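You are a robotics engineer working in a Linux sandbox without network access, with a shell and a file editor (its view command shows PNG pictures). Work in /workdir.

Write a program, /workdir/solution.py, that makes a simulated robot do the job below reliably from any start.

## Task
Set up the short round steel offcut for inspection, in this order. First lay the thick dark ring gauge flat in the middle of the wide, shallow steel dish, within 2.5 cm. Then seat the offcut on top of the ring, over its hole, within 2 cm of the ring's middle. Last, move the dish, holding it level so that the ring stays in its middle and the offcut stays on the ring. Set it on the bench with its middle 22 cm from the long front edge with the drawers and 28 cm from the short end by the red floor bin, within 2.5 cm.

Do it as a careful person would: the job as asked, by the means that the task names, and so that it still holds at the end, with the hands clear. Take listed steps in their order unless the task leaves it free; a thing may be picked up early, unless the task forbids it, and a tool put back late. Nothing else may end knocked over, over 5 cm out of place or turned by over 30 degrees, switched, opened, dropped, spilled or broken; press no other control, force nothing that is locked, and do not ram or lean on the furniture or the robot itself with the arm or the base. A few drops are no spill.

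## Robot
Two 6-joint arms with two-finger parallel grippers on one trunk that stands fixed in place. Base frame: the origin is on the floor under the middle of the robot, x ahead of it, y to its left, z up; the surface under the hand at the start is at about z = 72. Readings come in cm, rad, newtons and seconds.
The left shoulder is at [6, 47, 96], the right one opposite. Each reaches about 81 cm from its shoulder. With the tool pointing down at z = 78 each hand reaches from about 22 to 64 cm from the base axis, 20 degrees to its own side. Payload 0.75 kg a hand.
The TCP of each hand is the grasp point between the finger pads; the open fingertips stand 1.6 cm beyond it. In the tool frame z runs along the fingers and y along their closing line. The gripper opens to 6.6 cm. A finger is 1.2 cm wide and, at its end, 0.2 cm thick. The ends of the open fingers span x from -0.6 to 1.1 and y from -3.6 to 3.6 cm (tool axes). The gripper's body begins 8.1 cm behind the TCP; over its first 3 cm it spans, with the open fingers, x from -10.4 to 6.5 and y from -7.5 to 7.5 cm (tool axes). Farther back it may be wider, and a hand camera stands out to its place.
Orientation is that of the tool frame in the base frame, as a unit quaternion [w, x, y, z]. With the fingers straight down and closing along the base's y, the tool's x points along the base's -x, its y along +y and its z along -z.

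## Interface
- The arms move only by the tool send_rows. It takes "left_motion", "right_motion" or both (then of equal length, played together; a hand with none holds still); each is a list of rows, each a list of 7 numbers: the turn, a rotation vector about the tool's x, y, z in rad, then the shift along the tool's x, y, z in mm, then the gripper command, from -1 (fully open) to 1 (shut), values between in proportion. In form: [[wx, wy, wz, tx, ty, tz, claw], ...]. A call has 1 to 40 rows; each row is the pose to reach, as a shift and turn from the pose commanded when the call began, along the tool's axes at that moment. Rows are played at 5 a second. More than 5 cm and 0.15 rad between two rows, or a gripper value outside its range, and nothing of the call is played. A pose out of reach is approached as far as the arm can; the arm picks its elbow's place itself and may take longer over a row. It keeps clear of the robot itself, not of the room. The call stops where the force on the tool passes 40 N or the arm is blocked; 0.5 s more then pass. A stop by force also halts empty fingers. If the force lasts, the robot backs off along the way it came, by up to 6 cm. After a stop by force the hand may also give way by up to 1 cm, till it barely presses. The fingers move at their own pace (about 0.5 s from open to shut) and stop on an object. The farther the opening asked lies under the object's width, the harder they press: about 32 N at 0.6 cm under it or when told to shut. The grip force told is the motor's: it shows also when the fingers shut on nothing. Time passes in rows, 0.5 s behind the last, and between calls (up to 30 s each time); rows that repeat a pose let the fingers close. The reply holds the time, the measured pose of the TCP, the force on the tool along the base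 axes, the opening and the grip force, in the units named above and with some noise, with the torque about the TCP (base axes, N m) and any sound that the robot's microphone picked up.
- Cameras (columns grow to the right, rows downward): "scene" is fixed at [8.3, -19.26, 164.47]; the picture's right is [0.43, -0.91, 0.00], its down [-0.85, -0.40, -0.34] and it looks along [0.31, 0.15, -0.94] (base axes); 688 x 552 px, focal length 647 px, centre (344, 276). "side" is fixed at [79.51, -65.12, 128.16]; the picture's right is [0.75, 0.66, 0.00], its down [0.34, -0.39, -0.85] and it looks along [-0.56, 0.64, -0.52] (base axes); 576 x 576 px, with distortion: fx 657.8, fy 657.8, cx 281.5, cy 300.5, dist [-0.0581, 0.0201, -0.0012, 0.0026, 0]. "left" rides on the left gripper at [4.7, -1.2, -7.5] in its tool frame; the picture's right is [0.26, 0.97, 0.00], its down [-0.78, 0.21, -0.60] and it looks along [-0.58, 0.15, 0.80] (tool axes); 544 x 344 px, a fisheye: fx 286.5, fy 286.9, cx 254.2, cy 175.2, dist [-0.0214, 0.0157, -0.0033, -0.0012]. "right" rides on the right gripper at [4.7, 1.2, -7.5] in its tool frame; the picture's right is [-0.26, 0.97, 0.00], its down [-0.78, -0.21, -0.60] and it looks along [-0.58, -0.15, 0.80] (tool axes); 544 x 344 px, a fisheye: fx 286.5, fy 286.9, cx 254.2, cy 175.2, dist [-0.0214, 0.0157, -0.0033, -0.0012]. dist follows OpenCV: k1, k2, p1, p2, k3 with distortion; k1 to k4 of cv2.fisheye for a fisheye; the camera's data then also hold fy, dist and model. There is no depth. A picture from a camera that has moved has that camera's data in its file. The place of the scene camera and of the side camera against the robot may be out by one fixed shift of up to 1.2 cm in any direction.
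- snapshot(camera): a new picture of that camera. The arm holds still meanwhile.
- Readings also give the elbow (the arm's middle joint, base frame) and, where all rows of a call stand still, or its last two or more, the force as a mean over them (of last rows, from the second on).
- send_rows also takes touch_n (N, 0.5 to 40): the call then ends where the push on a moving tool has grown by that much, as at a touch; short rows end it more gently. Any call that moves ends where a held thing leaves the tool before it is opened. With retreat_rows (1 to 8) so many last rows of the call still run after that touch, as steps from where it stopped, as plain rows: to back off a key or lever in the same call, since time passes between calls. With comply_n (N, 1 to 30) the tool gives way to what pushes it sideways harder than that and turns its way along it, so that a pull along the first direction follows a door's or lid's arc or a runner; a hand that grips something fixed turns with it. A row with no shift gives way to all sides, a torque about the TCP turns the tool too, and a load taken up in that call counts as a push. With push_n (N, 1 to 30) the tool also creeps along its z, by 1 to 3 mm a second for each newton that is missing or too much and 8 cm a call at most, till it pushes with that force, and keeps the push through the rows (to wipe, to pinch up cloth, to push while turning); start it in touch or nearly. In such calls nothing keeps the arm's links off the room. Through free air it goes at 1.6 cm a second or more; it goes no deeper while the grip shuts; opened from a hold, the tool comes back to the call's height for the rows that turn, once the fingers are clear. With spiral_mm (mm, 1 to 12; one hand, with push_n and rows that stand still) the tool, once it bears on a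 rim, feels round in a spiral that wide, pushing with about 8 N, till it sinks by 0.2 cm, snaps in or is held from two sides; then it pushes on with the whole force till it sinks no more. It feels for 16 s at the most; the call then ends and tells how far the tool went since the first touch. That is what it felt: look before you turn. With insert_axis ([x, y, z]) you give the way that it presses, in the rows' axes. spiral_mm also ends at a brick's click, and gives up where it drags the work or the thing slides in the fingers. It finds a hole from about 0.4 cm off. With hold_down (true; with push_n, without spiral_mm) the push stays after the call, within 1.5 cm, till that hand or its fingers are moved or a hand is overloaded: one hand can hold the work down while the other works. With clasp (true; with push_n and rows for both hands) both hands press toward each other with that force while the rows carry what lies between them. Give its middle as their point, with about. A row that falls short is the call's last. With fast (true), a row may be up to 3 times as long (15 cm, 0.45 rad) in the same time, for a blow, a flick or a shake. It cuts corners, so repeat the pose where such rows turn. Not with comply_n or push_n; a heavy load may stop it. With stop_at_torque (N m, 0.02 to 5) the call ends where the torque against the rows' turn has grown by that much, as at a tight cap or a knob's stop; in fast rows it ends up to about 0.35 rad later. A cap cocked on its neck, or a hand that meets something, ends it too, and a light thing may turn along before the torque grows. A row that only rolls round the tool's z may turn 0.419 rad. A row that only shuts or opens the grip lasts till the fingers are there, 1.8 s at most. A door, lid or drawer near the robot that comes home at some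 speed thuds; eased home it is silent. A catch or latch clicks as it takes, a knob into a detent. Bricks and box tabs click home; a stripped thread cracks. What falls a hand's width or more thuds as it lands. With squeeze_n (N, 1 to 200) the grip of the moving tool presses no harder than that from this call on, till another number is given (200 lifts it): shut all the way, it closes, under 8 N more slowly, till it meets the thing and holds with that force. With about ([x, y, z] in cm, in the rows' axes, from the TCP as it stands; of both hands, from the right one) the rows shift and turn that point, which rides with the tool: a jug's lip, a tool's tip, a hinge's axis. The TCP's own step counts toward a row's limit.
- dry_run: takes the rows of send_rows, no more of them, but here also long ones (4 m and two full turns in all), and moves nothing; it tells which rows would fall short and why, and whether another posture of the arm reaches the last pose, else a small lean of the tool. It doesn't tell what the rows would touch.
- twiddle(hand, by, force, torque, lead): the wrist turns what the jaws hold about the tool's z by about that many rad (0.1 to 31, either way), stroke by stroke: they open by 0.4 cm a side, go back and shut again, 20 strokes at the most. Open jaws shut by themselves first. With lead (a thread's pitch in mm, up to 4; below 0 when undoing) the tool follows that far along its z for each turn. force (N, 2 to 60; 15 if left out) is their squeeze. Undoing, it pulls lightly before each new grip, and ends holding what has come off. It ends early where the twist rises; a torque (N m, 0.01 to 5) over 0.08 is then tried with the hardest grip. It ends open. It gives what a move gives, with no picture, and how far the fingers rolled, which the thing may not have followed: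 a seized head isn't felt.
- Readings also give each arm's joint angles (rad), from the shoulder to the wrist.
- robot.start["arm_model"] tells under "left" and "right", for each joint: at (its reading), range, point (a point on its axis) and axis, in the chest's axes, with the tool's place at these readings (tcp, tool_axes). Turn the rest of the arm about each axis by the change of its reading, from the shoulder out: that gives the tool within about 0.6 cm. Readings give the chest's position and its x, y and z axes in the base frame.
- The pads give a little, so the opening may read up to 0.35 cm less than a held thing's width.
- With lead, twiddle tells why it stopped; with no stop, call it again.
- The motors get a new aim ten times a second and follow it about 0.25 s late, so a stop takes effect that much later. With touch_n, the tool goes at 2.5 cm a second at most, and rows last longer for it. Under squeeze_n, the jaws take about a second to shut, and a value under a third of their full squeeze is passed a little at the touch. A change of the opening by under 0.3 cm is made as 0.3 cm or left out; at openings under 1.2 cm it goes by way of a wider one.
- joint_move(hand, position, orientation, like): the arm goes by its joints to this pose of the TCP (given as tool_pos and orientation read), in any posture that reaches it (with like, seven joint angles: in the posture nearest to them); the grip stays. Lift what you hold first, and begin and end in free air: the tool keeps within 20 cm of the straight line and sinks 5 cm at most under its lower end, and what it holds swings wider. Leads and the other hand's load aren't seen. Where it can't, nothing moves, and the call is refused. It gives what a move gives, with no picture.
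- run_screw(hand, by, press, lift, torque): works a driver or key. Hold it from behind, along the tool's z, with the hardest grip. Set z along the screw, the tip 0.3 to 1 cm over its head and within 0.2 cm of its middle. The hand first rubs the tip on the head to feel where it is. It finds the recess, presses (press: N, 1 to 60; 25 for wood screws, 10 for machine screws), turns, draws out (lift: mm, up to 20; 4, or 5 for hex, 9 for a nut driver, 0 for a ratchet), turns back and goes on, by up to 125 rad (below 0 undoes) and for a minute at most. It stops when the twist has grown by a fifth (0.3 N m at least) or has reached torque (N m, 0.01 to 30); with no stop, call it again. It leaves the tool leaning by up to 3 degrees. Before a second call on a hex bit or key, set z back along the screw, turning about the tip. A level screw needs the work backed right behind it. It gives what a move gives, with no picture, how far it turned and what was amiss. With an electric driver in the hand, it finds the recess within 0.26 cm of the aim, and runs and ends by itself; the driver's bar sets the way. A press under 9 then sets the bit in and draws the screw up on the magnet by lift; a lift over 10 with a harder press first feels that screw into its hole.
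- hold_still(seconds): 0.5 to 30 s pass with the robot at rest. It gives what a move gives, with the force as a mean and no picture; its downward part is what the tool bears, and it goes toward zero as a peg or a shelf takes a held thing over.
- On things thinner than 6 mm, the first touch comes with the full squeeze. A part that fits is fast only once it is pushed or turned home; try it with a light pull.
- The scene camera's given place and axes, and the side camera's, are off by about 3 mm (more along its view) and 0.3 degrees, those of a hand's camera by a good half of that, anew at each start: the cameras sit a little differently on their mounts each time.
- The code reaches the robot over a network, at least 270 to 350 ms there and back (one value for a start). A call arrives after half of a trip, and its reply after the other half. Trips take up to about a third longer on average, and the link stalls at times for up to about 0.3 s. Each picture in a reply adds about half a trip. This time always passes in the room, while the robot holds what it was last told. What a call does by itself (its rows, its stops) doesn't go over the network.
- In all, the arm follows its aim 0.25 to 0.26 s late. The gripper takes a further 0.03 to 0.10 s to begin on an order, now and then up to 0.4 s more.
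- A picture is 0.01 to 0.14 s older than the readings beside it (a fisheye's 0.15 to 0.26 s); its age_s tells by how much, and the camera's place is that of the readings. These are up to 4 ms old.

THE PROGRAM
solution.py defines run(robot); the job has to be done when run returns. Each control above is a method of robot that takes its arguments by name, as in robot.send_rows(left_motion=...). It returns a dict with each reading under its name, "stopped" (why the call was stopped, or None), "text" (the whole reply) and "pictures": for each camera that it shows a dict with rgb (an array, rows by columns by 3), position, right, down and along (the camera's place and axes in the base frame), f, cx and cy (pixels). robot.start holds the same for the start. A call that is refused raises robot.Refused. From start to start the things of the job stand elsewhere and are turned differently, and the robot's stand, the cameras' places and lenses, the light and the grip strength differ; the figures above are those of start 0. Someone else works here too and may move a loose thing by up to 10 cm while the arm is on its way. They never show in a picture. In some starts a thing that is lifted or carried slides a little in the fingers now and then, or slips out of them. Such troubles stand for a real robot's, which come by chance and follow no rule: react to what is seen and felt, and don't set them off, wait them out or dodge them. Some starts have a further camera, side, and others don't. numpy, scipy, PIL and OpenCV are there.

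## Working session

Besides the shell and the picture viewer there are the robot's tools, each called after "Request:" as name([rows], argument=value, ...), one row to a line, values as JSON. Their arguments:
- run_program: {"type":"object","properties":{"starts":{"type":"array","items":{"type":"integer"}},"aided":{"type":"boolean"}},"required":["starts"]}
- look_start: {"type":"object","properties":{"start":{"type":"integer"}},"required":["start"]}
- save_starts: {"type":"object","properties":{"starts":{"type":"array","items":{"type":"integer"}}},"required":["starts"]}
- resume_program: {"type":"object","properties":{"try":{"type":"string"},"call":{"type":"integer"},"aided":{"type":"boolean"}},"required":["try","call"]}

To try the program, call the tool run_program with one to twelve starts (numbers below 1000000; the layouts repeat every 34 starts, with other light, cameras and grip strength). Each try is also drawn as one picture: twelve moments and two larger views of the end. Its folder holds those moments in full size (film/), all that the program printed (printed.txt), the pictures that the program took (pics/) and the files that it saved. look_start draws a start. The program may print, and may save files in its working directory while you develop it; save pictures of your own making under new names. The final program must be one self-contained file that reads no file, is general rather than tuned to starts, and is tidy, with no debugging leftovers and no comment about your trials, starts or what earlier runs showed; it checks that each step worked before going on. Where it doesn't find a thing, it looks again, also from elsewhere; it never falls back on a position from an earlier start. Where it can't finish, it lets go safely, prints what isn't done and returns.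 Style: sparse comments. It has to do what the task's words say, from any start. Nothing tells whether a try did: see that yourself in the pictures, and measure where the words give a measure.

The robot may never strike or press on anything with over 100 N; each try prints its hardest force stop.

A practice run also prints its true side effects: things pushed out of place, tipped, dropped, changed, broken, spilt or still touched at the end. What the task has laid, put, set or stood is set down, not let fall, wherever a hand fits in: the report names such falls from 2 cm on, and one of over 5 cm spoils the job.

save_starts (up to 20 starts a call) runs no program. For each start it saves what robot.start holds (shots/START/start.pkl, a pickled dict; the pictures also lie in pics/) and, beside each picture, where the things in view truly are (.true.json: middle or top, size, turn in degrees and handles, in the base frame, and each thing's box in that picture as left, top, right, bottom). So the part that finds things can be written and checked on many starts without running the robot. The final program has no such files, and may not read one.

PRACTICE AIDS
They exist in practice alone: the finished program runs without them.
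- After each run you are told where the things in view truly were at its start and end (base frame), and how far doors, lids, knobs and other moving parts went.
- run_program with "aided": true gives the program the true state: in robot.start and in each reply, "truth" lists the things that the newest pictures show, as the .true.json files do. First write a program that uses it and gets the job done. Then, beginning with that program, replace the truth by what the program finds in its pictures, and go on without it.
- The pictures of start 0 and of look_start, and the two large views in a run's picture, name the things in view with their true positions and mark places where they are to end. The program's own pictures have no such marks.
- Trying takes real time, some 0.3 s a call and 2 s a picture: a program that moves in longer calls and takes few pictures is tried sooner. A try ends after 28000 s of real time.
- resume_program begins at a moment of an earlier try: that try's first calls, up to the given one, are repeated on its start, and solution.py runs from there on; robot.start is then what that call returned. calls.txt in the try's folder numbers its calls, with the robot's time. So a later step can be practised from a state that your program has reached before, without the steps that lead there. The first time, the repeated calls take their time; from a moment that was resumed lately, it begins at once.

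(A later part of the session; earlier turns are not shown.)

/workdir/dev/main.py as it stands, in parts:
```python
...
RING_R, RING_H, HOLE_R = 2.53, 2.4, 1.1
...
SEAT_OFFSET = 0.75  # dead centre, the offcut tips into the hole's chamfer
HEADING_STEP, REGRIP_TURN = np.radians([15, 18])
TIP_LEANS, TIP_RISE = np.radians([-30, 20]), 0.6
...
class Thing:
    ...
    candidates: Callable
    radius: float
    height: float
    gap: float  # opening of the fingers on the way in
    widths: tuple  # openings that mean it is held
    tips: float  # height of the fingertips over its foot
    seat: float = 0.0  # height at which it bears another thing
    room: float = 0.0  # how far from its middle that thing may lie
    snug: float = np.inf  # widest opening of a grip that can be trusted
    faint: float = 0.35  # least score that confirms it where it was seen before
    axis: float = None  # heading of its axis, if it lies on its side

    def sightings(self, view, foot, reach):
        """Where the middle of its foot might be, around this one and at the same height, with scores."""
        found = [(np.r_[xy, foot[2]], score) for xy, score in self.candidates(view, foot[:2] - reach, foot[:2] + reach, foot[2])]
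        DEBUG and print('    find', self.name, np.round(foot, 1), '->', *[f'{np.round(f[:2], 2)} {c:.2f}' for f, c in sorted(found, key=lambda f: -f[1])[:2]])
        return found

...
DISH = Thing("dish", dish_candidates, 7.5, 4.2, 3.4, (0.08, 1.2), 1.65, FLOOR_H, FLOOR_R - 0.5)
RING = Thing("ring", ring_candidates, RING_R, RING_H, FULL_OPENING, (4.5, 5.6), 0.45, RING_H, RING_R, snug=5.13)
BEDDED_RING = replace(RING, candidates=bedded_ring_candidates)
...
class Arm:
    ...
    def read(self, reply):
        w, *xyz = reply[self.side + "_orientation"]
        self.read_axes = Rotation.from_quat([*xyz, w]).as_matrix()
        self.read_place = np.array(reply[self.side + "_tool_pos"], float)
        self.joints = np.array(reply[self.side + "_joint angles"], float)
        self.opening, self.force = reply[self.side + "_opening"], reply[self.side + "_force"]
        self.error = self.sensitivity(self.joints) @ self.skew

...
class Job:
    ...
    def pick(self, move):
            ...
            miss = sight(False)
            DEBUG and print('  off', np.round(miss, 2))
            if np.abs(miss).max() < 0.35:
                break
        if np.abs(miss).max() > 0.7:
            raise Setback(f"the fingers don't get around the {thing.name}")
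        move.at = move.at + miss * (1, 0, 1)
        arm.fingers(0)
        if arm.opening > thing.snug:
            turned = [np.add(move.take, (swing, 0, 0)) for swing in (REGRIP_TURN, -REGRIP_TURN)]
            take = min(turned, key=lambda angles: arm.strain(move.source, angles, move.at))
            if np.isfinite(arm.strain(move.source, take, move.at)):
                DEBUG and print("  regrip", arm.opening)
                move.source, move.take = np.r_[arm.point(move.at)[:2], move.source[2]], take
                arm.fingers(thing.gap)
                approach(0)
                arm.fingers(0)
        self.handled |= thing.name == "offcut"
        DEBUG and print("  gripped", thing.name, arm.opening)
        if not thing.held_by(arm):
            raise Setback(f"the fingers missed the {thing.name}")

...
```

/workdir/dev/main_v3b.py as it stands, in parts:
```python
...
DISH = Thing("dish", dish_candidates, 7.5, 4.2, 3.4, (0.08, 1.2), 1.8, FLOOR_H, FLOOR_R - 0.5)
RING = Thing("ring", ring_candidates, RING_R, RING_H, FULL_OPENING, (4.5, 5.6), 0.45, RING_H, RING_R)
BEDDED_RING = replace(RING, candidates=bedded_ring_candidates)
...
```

```bash
cd /workdir/runs; for s in 41 46 59 56; do echo == $s; grep -E "^(route|Setback|mis-seat| survey)|gripped|regrip|!!" 026_start$s/dbg.txt | cut -c1-170; done; grep -n -B14 "Setback" 026_start46/dbg.txt | cut -c1-200
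```

```text
== 41
 survey {'dish': [29.3, -30.9, 72.0], 'ring': [37.2, -13.2, 72.0], 'offcut': [29.6, -16.2, 72.0]}
route right ring [ 37. -13.  72.] [ 29. -31.  73.] [[45, 0, 0], [30, 0, 0]] 0.1
  regrip 5.18
  gripped ring 5.21
 survey {'dish': [29.3, -30.8, 72.0], 'ring': [29.5, -30.7, 73.4], 'offcut': [29.6, -16.2, 72.0]}
route right dish [ 29. -31.  72.] [40.  9. 72.] [[15, 0, 18], [-15, 0, 18]] 4.4
route right offcut [ 30. -16.  72.] [ 30. -31.  76.] [[45, 0, 0], [30, 0, 0]] 0.1
  gripped offcut 2.02
mis-seat 208
 survey {'dish': [29.3, -30.8, 72.0], 'ring': [29.5, -30.7, 73.4], 'offcut': [26.4, -32.2, 73.4]}
route right lying [ 26. -32.  73.] [ 36. -16.  72.] [[30, -10, 0], [45, -10, 0]] 3.3
  gripped offcut 2.24
 survey {'dish': [29.3, -30.8, 72.0], 'ring': [29.9, -30.6, 73.4], 'offcut': [36.2, -15.8, 72.0]}
route right lying [ 36. -16.  72.] [ 36.  -16.   72.6] [[30, 20, 0], [0, -30, 0]] 1.9
  gripped offcut 2.05
 survey {'dish': [29.3, -30.8, 72.0], 'ring': [29.9, -30.6, 73.4], 'offcut': [38.0, -16.3, 72.0]}
route right dish [ 29. -31.  72.] [40.  9. 72.] [[15, 0, 18], [-15, 0, 18]] 3.8
route right offcut [ 38. -16.  72.] [ 30. -31.  76.] [[45, 0, 0], [30, 0, 0]] 0.0
  gripped offcut 2.05
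== 46
 survey {'dish': [43.3, -43.8, 72.0], 'ring': [35.8, -29.3, 72.0], 'offcut': [40.8, -23.8, 72.0]}
route right ring [ 36. -29.  72.] [ 43. -44.  73.] [[30, 0, 0], [0, 0, 0]] 0.1
  regrip 5.24
  gripped ring 5.15
 survey {'dish': [43.4, -43.7, 72.0], 'ring': [43.5, -43.8, 73.4], 'offcut': [40.8, -23.8, 72.0]}
route right dish [ 43. -44.  72.] [40.  9. 72.] [[-30, 0, 18], [-30, 0, 18]] 5.3
route right offcut [ 41. -24.  72.] [ 43. -44.  76.] [[30, 0, 0], [0, 0, 0]] 0.1
  gripped offcut 2.05
mis-seat 226
 survey {'dish': [43.4, -43.7, 72.0], 'ring': [43.5, -43.8, 73.4], 'offcut': [41.3, -46.2, 73.4]}
route right lying [ 41. -46.  73.] [ 36. -16.  72.] [[45, 0, 0], [45, 0, 0]] 3.4
Setback: the offcut is not where it was.
 survey {'dish': [43.4, -43.7, 72.0], 'ring': [43.5, -43.8, 73.4], 'offcut': [41.3, -46.3, 73.4]}
route right lying [ 41. -46.  73.] [ 36. -16.  72.] [[45, 0, 0], [45, 0, 0]] 3.4
  gripped offcut 2.09
 survey {'dish': [43.4, -43.7, 72.0], 'ring': [43.6, -43.9, 73.4], 'offcut': [36.1, -16.2, 72.0]}
route right lying [ 36. -16.  72.] [ 31.  -16.   72.6] [[45, 20, 0], [45, -30, 0]] 1.6
  gripped offcut 2.05
 survey {'dish': [43.4, -43.7, 72.0], 'ring': [43.6, -43.9, 73.4], 'offcut': [32.6, -14.6, 72.0]}
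route right dish [ 43. -44.  72.] [40.  9. 72.] [[-30, 0, 18], [-30, 0, 18]] 2.9
route right offcut [ 33. -15.  72.] [ 43. -45.  76.] [[45, 0, 0], [0, 0, 0]] 0.1
  gripped offcut 2.03
== 59
 survey {'dish': [29.8, -40.4, 72.0], 'ring': [42.1, -11.6, 72.0], 'offcut': [31.5, -9.0, 72.0]}
route right ring [ 42. -12.  72.] [ 30. -40.  73.] [[45, 0, 0], [15, 0, 0]] 0.1
  regrip 5.16
  gripped ring 5.1
 survey {'dish': [29.8, -40.4, 72.0], 'ring': [29.3, -40.3, 73.4], 'offcut': [31.5, -9.0, 72.0]}
route right dish [ 30. -40.  72.] [40.  9. 72.] [[0, 0, 18], [-15, 0, 18]] 3.4
route right offcut [31. -9. 72.] [ 29. -41.  76.] [[60, 0, 0], [15, 0, 0]] 0.2
  gripped offcut 2.02
mis-seat 267
 survey {'dish': [29.8, -40.4, 72.0], 'ring': [29.4, -40.4, 73.4], 'offcut': [29.0, -43.6, 73.4]}
route right lying [ 29. -44.  73.] [ 31. -16.  72.] [[75, -5, 0], [60, -5, 0]] 3.9
  gripped offcut 2.05
 survey {'dish': [29.8, -40.4, 72.0], 'ring': [29.7, -40.3, 73.4], 'offcut': [31.1, -15.9, 72.0]}
route right lying [ 31. -16.  72.] [ 31.  -16.   72.6] [[60, 20, 0], [60, -30, 0]] 1.6
  gripped offcut 2.05
 survey {'dish': [29.8, -40.4, 72.0], 'ring': [29.7, -40.3, 73.4], 'offcut': [31.8, -14.6, 72.0]}
route right dish [ 30. -40.  72.] [40.  9. 72.] [[0, 0, 18], [-15, 0, 18]] 4.1
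route right offcut [ 32. -15.  72.] [ 30. -41.  76.] [[45, 0, 0], [15, 0, 0]] 0.1
  gripped offcut 2.05
== 56
 survey {'dish': [44.8, -33.1, 72.0], 'ring': [55.3, -18.1, 72.0], 'offcut': [46.0, -18.1, 72.0]}
route right ring [ 55. -18.  72.] [ 45. -33.  73.] [[30, 15, 0], [15, 15, 0]] 1.1
  gripped ring 5.09
 survey {'dish': [44.8, -33.1, 72.0], 'ring': [45.4, -33.0, 73.4], 'offcut': [46.0, -18.1, 72.0]}
route right dish [ 45. -33.  72.] [40.  9. 72.] [[-30, 0, 18], [-30, 0, 18]] 4.4
route right offcut [ 46. -18.  72.] [ 45. -34.  76.] [[30, 0, 0], [15, 0, 0]] 0.1
  gripped offcut 2.05
mis-seat 174
 survey {'dish': [44.8, -33.1, 72.0], 'ring': [45.4, -33.0, 73.4], 'offcut': [41.7, -32.5, 73.4]}
route right lying [ 42. -33.  73.] [ 42. -16.  72.] [[0, 0, 0], [45, 0, 0]] 1.8
  gripped offcut 2.05
 survey {'dish': [44.8, -33.1, 72.0], 'ring': [45.4, -33.0, 73.4], 'offcut': [42.3, -15.9, 72.0]}
route right lying [ 42. -16.  72.] [ 36.  -16.   72.6] [[45, 20, 0], [105, -30, 0]] 1.9
  gripped offcut 2.05
 survey {'dish': [44.8, -33.0, 72.0], 'ring': [45.4, -33.0, 73.4], 'offcut': [35.7, -14.3, 72.0]}
route right dish [ 45. -33.  72.] [40.  9. 72.] [[-30, 0, 18], [-30, 0, 18]] 2.6
route right offcut [ 36. -14.  72.] [ 45. -34.  76.] [[45, 0, 0], [15, 0, 0]] 0.1
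  gripped offcut 2.05
174-    find offcut [ 41.4 -46.   72. ] -> [ 43.73 -43.62] 0.59 [ 50.   -46.95] 0.41
175-    find offcut [ 43.4 -43.7  73.4] -> [ 43.45 -43.69] 0.59 [ 40.87 -40.16] 0.27
176- survey {'dish': [43.4, -43.7, 72.0], 'ring': [43.5, -43.8, 73.4], 'offcut': [41.3, -46.2, 73.4]}
177-route right lying [ 41. -46.  73.] [ 36. -16.  72.] [[45, 0, 0], [45, 0, 0]] 3.4
178-  go right [ 41.3 -46.2  87. ] [45.  0.  0.] miss [ 0.01  0.07 -0.15] [-0.3  0.1 -0.1]
179-  go right [ 41.3 -46.2  73.4] [45.  0.  0.] miss [0.01 0.05 0.12] [-0.1  0.1  0. ]
180-  [73 right] 
181-    reg 88 60 [ 3.3 -1.4 -2.7] [ 0.37  0.85 -0.04] 
182-    news [0.1 0.1 0.1] [ 0.05 -0.05  0.02]
183-    find offcut [ 41.3 -46.2  73.4] -> [ 43.5 -43.9] 0.50 [ 44.17 -43.89] 0.39
184-    find offcut [ 41.3 -46.2  73.4] -> [ 41.16 -45.83] 0.38 [ 41.47 -46.24] 0.38
185-  [74 right] 
186-    reg 88 59 [ 3.3 -1.4 -2.7] [ 0.35  0.84 -0.04] 
187-    news [0.1 0.  0. ] [ 0.   -0.02  0.01]
188:Setback: the offcut is not where it was.
```

```bash
cd /workdir/dev; cat slips.py; python3 slips.py 2>&1 | tail -90 | cut -c1-150
```

```text
import glob,off,numpy as np,main as M,re,pickle
from multiprocessing import Pool
from scipy.spatial.transform import Rotation
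def one(d):
    run=d.split('/')[-1]
    try: L=off.log(run)
    except Exception: return []
    offs=[]; last=None
    for l in open(d+'/dbg.txt'):
        if l.startswith('  off ['): last=[float(x) for x in l.split('[')[1].split(']')[0].split()]
        if l.startswith('  gripped ring'): offs.append(last)
    rows=[]; T=None; err={}; cur=None; prev={}
    for name,kw,o in L:
        if name=='look': err[kw['side']]=kw['error']
        if not o: continue
        for t in o.get('truth',[]):
            if t['name'].endswith('gauge'): T=t
        if name!='send_rows': continue
        s=[k for k in kw if k.endswith('_motion')][0].split('_')[0]; claw=kw[s+'_motion'][-1][-1]
        if claw==1 and prev.get(s)!=1 and 4.5<o[s+'_opening']<5.6 and T and s in err:
            w,*v=o[s+'_orientation']; R=M.turn(err[s][:3])@Rotation.from_quat([*v,w]).as_matrix()
            cur=dict(run=run,op=o[s+'_opening'],F=o[s+'_grip_force'],rel=round((np.degrees(np.arctan2(R[1,1],R[0,1]))-T['yaw'])%180),off=offs[len(rows)] if len(rows)<len(offs) else None,lean=round(np.degrees(np.arcsin(-R[2,0]))),out='ok',ops=[]); rows.append(cur)
        elif cur and claw==1:
            cur['ops'].append(o[s+'_opening'])
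            if o['stopped'] and 'left the tool' in o['stopped']: cur['out']='SLIP'; cur=None
        elif claw!=1: cur=None
        prev[s]=claw
    return rows
ds=[d for d in sorted(glob.glob('/workdir/runs/0*_start*')) if int(d.split('/')[-1][:3])>=13]
with Pool(2) as p: R=sum(p.map(one,ds),[])
pickle.dump(R,open('/tmp/slips.pkl','wb'))
for r in sorted(R,key=lambda r:r['rel']%30): print(r['run'],r['rel']%30,r['rel'],r['op'],round(r['F']),r['off'],r['lean'],r['out'],r['ops'][:1],r['ops'][-2:])
013_start0 0 150 5.24 32 [-0.19, -0.06, -0.0] 20 SLIP [5.24] [5.24, 0.0]
016_start6 0 30 5.18 33 [0.05, 0.04, -0.15] 0 ok [5.15] [5.08, 5.08]
017_start16 0 90 5.03 26 [-0.1, -0.04, -0.08] -10 ok [5.03] [5.03, 5.03]
017_start27 0 30 5.23 34 [0.06, -0.01, -0.09] 5 ok [5.21] [5.21, 5.21]
018_start33 0 120 5.12 26 [-0.03, 0.05, 0.03] 20 ok [5.1] [5.1, 5.08]
024_start46 0 30 5.24 30 [0.03, 0.01, -0.03] 0 ok [5.24] [5.24, 5.24]
025_start46 0 30 5.24 30 [0.27, -0.01, 0.12] 0 SLIP [0.0] [0.0]
026_start46 0 30 5.24 30 [0.09, -0.09, 0.02] 0 ok [] []
015_start0 1 91 5.02 32 [0.06, 0.17, -0.17] 0 ok [5.02] [5.02, 5.02]
016_start5 1 1 5.28 22 [0.11, -0.19, 0.05] 0 ok [5.28] [5.28, 5.28]
017_start16 1 91 5.01 25 [0.03, -0.09, -0.01] -10 ok [5.01] [5.01, 5.01]
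018_start24 1 91 5.0 33 [-0.1, -0.03, 0.01] 10 ok [5.0] [5.0, 5.0]
022_start40 1 31 5.24 32 [0.24, 0.13, -0.01] 0 ok [5.24] [5.24, 5.24]
026_start41 1 151 5.21 33 None 0 ok [5.21] [5.1, 5.1]
015_start0 2 152 5.21 32 [-0.26, 0.24, -0.12] 19 ok [5.21] [5.21, 5.21]
015_start5 2 2 5.23 22 [-0.0, -0.05, -0.11] 0 ok [5.23] [5.23, 5.23]
017_start12 2 32 5.24 33 [-0.03, -0.05, 0.04] 0 ok [5.24] [5.24, 5.24]
018_start25 2 62 5.15 23 [0.08, 0.08, 0.13] 0 ok [5.15] [5.09, 5.09]
013_start0 4 154 5.18 32 [-0.0, -0.0, -0.02] 20 ok [5.16] [5.16, 5.16]
015_start3 4 124 5.02 34 [-0.1, -0.09, -0.07] 10 ok [5.02] [5.02, 5.02]
015_start4 4 34 5.24 33 [-0.12, -0.19, -0.19] 0 SLIP [5.24] [5.24, 0.0]
017_start15 4 64 5.2 25 [0.26, -0.16, -0.02] 1 ok [5.2] [5.2, 5.19]
017_start27 4 154 5.09 33 [-0.23, -0.0, -0.17] 10 ok [5.09] [5.04, 5.04]
026_start59 4 64 5.16 33 [-0.13, 0.05, -0.08] 0 ok [] []
018_start31 5 95 5.07 33 [-0.04, 0.12, -0.2] 5 ok [5.06] [5.06, 5.04]
022_start31 5 95 5.09 33 [-0.05, 0.15, -0.04] 5 ok [5.09] [5.09, 5.07]
022_start45 5 95 5.08 30 [0.12, -0.09, 0.04] 5 ok [5.06] [5.06, 5.06]
022_start65 5 95 5.12 23 [0.05, 0.1, -0.08] 5 ok [5.1] [5.1, 5.08]
013_start0 6 96 5.1 32 [0.0, -0.02, -0.03] 0 ok [5.1] [5.02, 5.02]
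013_start13 6 6 5.24 33 [0.14, 0.01, 0.05] 20 ok [5.24] [5.1, 5.1]
017_start11 6 96 5.03 33 [0.05, -0.1, -0.12] 5 ok [5.03] [5.03, 5.03]
016_start10 7 7 5.17 24 [-0.27, 0.04, -0.18] 0 SLIP [5.17] [5.17, 0.0]
024_start59 7 67 5.24 33 [0.3, 0.26, 0.06] 0 ok [5.24] [5.21, 5.21]
016_start9 8 8 5.22 25 [0.04, 0.06, -0.09] 20 ok [5.22] [5.21, 5.2]
025_start56 8 8 5.12 33 [-0.12, 0.1, -0.25] 20 ok [5.12] [5.12, 5.12]
017_start17 9 159 5.03 28 [0.09, -0.08, 0.01] 10 ok [5.03] [5.03, 5.03]
017_start19 9 9 5.14 33 [0.18, 0.22, 0.13] 15 SLIP [0.0] [0.0]
017_start20 9 99 5.12 24 [-0.14, 0.09, -0.08] 0 ok [5.12] [5.06, 5.06]
022_start35 9 39 5.26 34 [0.17, -0.12, 0.04] 0 ok [5.26] [5.26, 5.26]
025_start63 9 9 5.2 30 [0.15, 0.15, -0.02] 15 ok [5.18] [5.18, 5.18]
017_start18 10 40 5.22 32 [-0.14, -0.11, -0.15] -1 SLIP [0.0] [0.0]
018_start30 10 160 5.04 26 [-0.1, 0.03, 0.04] 0 ok [5.04] [5.04, 5.04]
025_start41 10 160 5.02 33 [-0.01, 0.05, 0.03] 0 ok [5.02] [5.02, 5.02]
016_start8 11 11 5.09 33 [-0.03, 0.14, -0.03] 20 ok [5.09] [5.0, 5.0]
018_start32 11 161 5.02 33 [0.06, 0.1, 0.01] 10 ok [5.02] [5.02, 5.02]
022_start1 11 41 5.18 33 [-0.04, -0.01, -0.12] -1 ok [5.18] [5.18, 5.18]
022_start52 11 41 5.24 29 [0.09, -0.02, 0.12] -1 ok [5.24] [5.24, 5.24]
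017_start19 12 12 5.08 33 [-0.04, 0.04, -0.01] 15 ok [5.08] [5.08, 5.08]
017_start21 12 72 5.23 34 [-0.19, -0.3, 0.27] -1 ok [5.26] [5.18, 5.18]
017_start22 12 12 5.14 33 [0.04, 0.01, 0.02] 10 ok [5.14] [5.14, 5.14]
018_start28 12 72 5.26 33 [0.02, 0.09, -0.09] 5 ok [5.26] [5.26, 5.26]
026_start56 12 12 5.09 33 [0.06, 0.06, 0.02] 15 ok [5.09] [5.09, 5.09]
017_start23 13 103 5.2 33 [-0.14, 0.07, -0.04] 0 ok [5.17] [5.17, 5.15]
025_start41 13 133 5.13 33 [0.06, -0.01, -0.02] 0 SLIP [5.1] [5.1, 0.0]
024_start41 14 134 5.16 33 [0.06, 0.08, -0.02] 0 ok [5.13] [5.05, 5.05]
025_start66 14 164 5.02 33 [0.03, -0.15, -0.11] 10 ok [5.02] [5.01, 5.01]
026_start41 14 134 5.18 33 [0.2, -0.03, -0.02] 0 ok [] []
017_start18 15 45 5.17 32 [0.11, 0.08, 0.03] 0 ok [5.15] [5.01, 5.01]
024_start54 15 105 5.26 23 [0.14, 0.07, 0.02] 0 ok [5.26] [5.26, 5.26]
026_start59 16 46 5.1 33 None 0 ok [5.1] [5.1, 5.1]
026_start46 18 48 5.15 30 None 0 ok [5.15] [5.0, 5.0]
018_start26 19 49 5.07 26 [0.05, 0.05, 0.07] 0 ok [5.07] [5.07, 5.07]
013_start14 21 21 5.03 33 [0.12, 0.13, -0.07] 0 ok [5.03] [5.03, 5.03]
018_start29 21 51 5.03 33 [-0.12, 0.08, -0.02] 15 ok [5.03] [5.03, 5.03]
016_start10 22 22 5.07 23 [-0.18, -0.17, -0.05] 0 ok [5.07] [5.03, 5.03]
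015_start4 23 23 5.1 33 [0.18, 0.03, 0.02] 0 ok [5.1] [5.1, 5.1]
022_start61 24 24 5.1 34 [-0.12, -0.08, -0.06] 4 ok [5.1] [5.1, 5.1]
016_start4 26 26 5.18 32 [0.14, 0.02, -0.04] 15 ok [5.18] [5.07, 5.07]
018_start1 26 86 5.05 33 [-0.04, 0.01, -0.07] 0 ok [5.05] [5.02, 5.02]
017_start16 28 88 5.04 25 [-0.15, -0.02, -0.15] -10 ok [5.04] [5.03, 5.03]
022_start61 28 148 5.25 33 [0.01, 0.01, -0.06] 10 SLIP [0.0] [0.0]
025_start46 28 28 5.18 30 [-0.08, 0.12, 0.1] 0 ok [5.17] [5.15, 5.15]
018_start16 29 89 5.03 25 [-0.07, 0.29, -0.18] -10 ok [5.03] [5.03, 5.03]
018_start2 29 59 5.08 33 [0.04, 0.27, -0.22] 0 ok [5.07] [5.07, 5.07]
022_start39 29 179 5.26 33 [0.05, -0.03, -0.05] 0 ok [5.26] [5.26, 5.26]
022_start39 29 179 5.26 33 [0.0, 0.1, 0.09] 0 ok [5.26] [5.26, 5.26]
022_start50 29 89 5.0 33 [0.05, 0.04, 0.08] -10 ok [5.0] [5.0, 5.0]
022_start61 29 149 5.25 33 [0.02, 0.0, -0.12] 10 ok [5.25] [5.07, 5.07]
```

```bash
cd /workdir/runs; ls 022_start61 022_start61/film | head -40; for r in 013_start0 015_start4 016_start10 017_start18 017_start19 025_start46 025_start41 022_start61; do echo == $r; grep -n -m1 -B7 -A12 "left the tool" $r/dbg.txt | grep -vE "reg |news|find " | cut -c1-230; done
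```

```text
022_start61:
calls.txt
dbg.txt
film
film.png
log.pkl
pics
printed.txt
solution.py

022_start61/film:
00_0s.png
01_21s.png
02_50s.png
03_82s.png
04_105s.png
05_127s.png
06_151s.png
07_194s.png
08_231s.png
09_290s.png
10_351s.png
11_394s.png
== 013_start0
44-  [23 left] 
48-  off [-0.19 -0.06 -0.  ]
49-  gripped ring 5.24
50-  go left [51.8  3.2 75. ] [-44.  20.   1.] miss [-0.67  0.66 -2.08] [-0.1 -2.4 -0. ]
51:  !! call 26 stopped in row 6 (left hand): the held thing left the tool; the commanded pose is now the measured one ['stopped in row 6 (left hand): the held thing left the tool; the commanded pose is now the measured one']
52-  go left [51.1  4.  81. ] [-44.  22.   1.] miss [-0.12  0.25 -1.03] [-0.1 -0.9  0.2]
53-  [29 left] {'gauge': ([51.5, 4.7, 73.2], 0)}
55-Looking again: the left arm stopped in row 6 (left hand): the held thing left the tool; the commanded pose is now the measured one.
56-  go left [48.9  6.  87. ] [-44.  21.   1.] miss [ 0.04 -0.07  0.22] [-0.   0.1  0. ]
57-  go left [36. 61. 96.] [25.  0.  0.] miss [-0.23 -0.21 -0.68] [ 0.3 -0.8 -2.6]
58-  [32 scene] 
== 015_start4
55-  off [-0.12 -0.19 -0.19]
56-  gripped ring 5.24
57-  go right [ 49.  -22.3  75. ] [29.  0.  0.] miss [-0.6  -0.19 -1.1 ] [ 0.2 -1.5 -0. ]
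58:  !! call 26 stopped in row 5 (right hand): the held thing left the tool; the commanded pose is now the measured one ['stopped in row 5 (right hand): the held thing left the tool; the commanded pose is now the measured one']
59-  go right [ 49.5 -22.2  81. ] [29.  2.  0.] miss [-0.17 -0.16 -0.77] [-0.1 -0.9 -0.1]
60-  [29 right] {'gauge': ([49.8, -23.4, 73.2], 0)}
63-Looking again: the right arm stopped in row 5 (right hand): the held thing left the tool; the commanded pose is now the measured one.
64-  go right [ 49.3 -22.4  87. ] [29.  1.  0.] miss [-0.09  0.04  0.16] [0.3 0.1 0.2]
65-  go right [ 36. -61.  96.] [-25.   0.   0.] miss [-0.33  0.1  -0.24] [ 0.2 -0.   1.5]
66-  [32 scene] 
== 016_start10
84-  go right [ 36.6 -14.2  75. ] [47. -0.  0.] miss [-0.5  -0.61 -0.95] [-0.2 -1.9 -0.1]
85-  go right [ 36.6 -14.2  75. ] [47. -0.  0.] miss [0.26 0.24 0.19] [ 0.2  0.8 -0.1]
86-  [38 right] {'gauge': ([37.4, -15.3, 76.4], 1)}
90-  slid [ 0.11  0.09 -0.  ] 5.17
91:  !! call 39 stopped in row 8 (right hand): the held thing left the tool; the commanded pose is now the measured one ['stopped in row 8 (right hand): the held thing left the tool; the commanded pose is now the measured one']
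92-  go right [ 35.6 -20.1  81. ] [41.  1.  0.] miss [-0.12 -0.11 -0.44] [-0.  -0.9  0.1]
93-  [42 right] {'gauge': ([36.3, -18.5, 73.2], 0)}
96-Looking again: the right arm stopped in row 8 (right hand): the held thing left the tool; the commanded pose is now the measured one.
97-  go right [ 35.4 -20.2  87. ] [41.  0.  0.] miss [-0.09 -0.03  0.05] [0.2 0.3 0. ]
98-  go right [ 36. -61.  96.] [-25.   0.   0.] miss [-0.13  0.23 -0.32] [ 0.1 -0.6  1.3]
99-  [45 scene] 
== 017_start18
51-  go right [ 33.6 -12.3  72. ] [51.  0.  0.] miss [-0.24 -0.04 -0.17] [-0.5 -0.2  0.7]
52-  [25 right] 
56-  off [-0.14 -0.11 -0.15]
57-  gripped ring 5.22
58:  !! call 27 stopped in row 8 (right hand): the held thing left the tool; the commanded pose is now the measured one ['stopped in row 8 (right hand): the held thing left the tool; the commanded pose is now the measured one']
59-  go right [ 33.3 -12.6  81. ] [51. -1.  1.] miss [-0.2  -0.1  -0.44] [ 0.3 -0.7  0.1]
60-  [30 right] {'gauge': ([33.4, -13.2, 73.2], 0)}
63-Looking again: the right arm stopped in row 8 (right hand): the held thing left the tool; the commanded pose is now the measured one.
64-  go right [ 33.3 -12.6  87. ] [51. -2.  1.] miss [ 0.06 -0.11 -0.11] [-0.1  0.1 -0.3]
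65-  go right [ 36. -61.  96.] [-25.   0.   0.] miss [-0.03  0.33 -0.85] [ 0.2 -1.2  1.9]
66-  [33 scene] 
== 017_start19
65-  go right [49.6 -6.5 72. ] [-2. 15.  0.] miss [ 0.07 -0.21  0.15] [ 0.3  0.2 -0.6]
66-  [32 right] 
70-  off [0.18 0.22 0.13]
71-  gripped ring 5.14
72:  !! call 34 stopped in row 8 (right hand): the held thing left the tool; the commanded pose is now the measured one ['stopped in row 8 (right hand): the held thing left the tool; the commanded pose is now the measured one']
73-  go right [47.8 -6.9 81. ] [-2. 14. -0.] miss [-0.36 -0.28 -0.83] [-0.1 -0.5 -0.6]
74-  [37 right] {'gauge': ([48.9, -8.3, 73.2], 0)}
77-Looking again: the right arm stopped in row 8 (right hand): the held thing left the tool; the commanded pose is now the measured one.
78-  go right [45.8 -6.9 87. ] [-2. 14. -1.] miss [-0.09  0.11 -0.01] [0.4 0.1 0.1]
79-  go right [ 36. -61.  96.] [-25.   0.   0.] miss [-0.12  0.24 -0.48] [-0.2 -0.5  2.5]
80-  [40 scene] 
== 025_start46
32-  off [ 0.27 -0.01  0.12]
33-  gripped ring 5.24
34:  !! call 14 stopped in row 8 (right hand): the held thing left the tool; the commanded pose is now the measured one ['stopped in row 8 (right hand): the held thing left the tool; the commanded pose is now the measured one']
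35-  go right [ 35.6 -29.7  81. ] [31. -1.  0.] miss [-0.08  0.03 -0.26] [-0.2 -0.6  0.1]
36-  [17 right] {'gauge': ([34.8, -30.5, 73.2], 0)}
39-Setback: the right arm stopped in row 8 (right hand): the held thing left the tool; the commanded pose is now the measured one.
40-  go right [ 35.6 -29.6  87. ] [30. -1.  0.] miss [-0.2  -0.01  0.08] [ 0.3  0.2 -0. ]
41-  go right [ 36. -61.  96.] [-25.   0.   0.] miss [-0.24  0.15 -0.35] [-0.2 -0.3  0.9]
42-  [20 scene] 
== 025_start41
39-  slid [-0.15  0.03 -0.  ] 5.1
40-  go right [ 34.9 -18.2  75. ] [40. -1. -0.] miss [0.18 0.51 0.29] [-0.   1.2  0.7]
41-  go right [ 34.9 -18.2  75. ] [40. -1. -0.] miss [ 0.14 -0.04  0.27] [-0.   0.2 -0.3]
42-  go right [ 34.9 -18.2  76.9] [37. -0. -0.] miss [-0.29 -0.11 -0.29] [ 0.  -0.7  0.3]
43-  go right [ 34.9 -18.2  76.9] [37. -0. -0.] miss [ 0.19  0.19 -0.02] [0.  0.4 0. ]
44:  !! call 22 stopped in row 6 (right hand): the held thing left the tool; the commanded pose is now the measured one ['stopped in row 6 (right hand): the held thing left the tool; the commanded pose is now the measured one']
45-  go right [ 32.6 -23.7  81. ] [34.  1.  0.] miss [-0.05 -0.03 -0.21] [ 0.  -0.4 -0.1]
46-  [25 right] {'gauge': ([34.7, -22.2, 73.2], 0)}
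49-Setback: the right arm stopped in row 6 (right hand): the held thing left the tool; the commanded pose is now the measured one.
50-  go right [ 32.4 -23.6  87. ] [34.  0.  0.] miss [-0.08 -0.19  0.05] [-0.   0.1 -0.1]
51-  go right [ 36. -61.  96.] [-25.   0.   0.] miss [-0.09  0.28 -0.6 ] [-0.5 -1.   1.3]
52-  [28 scene] 
== 022_start61
113-  [52 right] 
118-  off [ 0.01  0.01 -0.06]
119-  gripped ring 5.25
120:  !! call 54 stopped in row 8 (right hand): the held thing left the tool; the commanded pose is now the measured one ['stopped in row 8 (right hand): the held thing left the tool; the commanded pose is now the measured one']
121-  go right [30.8  0.4 81. ] [63.  9.  1.] miss [-0.31 -0.2  -0.61] [ 0.1 -0.6  0.2]
122-  [57 right] {'gauge': ([32.2, 2.6, 73.2], 0)}
125-Setback: the right arm stopped in row 8 (right hand): the held thing left the tool; the commanded pose is now the measured one.
126-  go right [30.2 -0.6 87. ] [63.  8.  1.] miss [ 0.17 -0.07  0.04] [-0.4  0.2 -0. ]
127-  go right [ 36. -61.  96.] [-25.   0.   0.] miss [ 0.08  0.35 -0.53] [ 0.1 -0.9  2.3]
128-  [60 scene] 
```

```bash
cd /workdir/dev; cp main.py main_v6b.py; python3 - <<'E'
s=open('main.py').read()
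a=s.index("        if arm.opening > thing.snug:"); b=s.index('        self.handled |= thing.name == "offcut"')
s=s[:a]+s[b:]
s=s.replace("HEADING_STEP, REGRIP_TURN = np.radians([15, 18])","HEADING_STEP = np.radians(15)")
s=s.replace("    snug: float = np.inf  # widest opening of a grip that can be trusted\n","")
s=s.replace(", RING_H, RING_R, snug=5.13)",", RING_H, RING_R)")
open('main.py','w').write(s)
E
grep -n "snug\|REGRIP" main.py; cat main.py tail.py > ../solution.py; python3 -c "import main"; cat brief.py
```

```text
import sys,glob,re
for d in sorted(glob.glob(f'/workdir/runs/{sys.argv[1]}_*'),key=lambda d:int(d.split('start')[1])):
    print('==',d.split('/')[-1]); dr=[]
    for l in open(d+'/dbg.txt'):
        if l.startswith('    droop'): w=l.replace('[',' ').replace(']',' ').split(); dr.append('%d/%s'%(float(w[1]),w[4][1:])); continue
        if l.startswith(('route','Look','RESULT','Not','Trace')) :
            if dr: print('     droop',' '.join(dr)); dr=[]
            print('  ',re.sub(r'\s+',' ',l)[:125])
```

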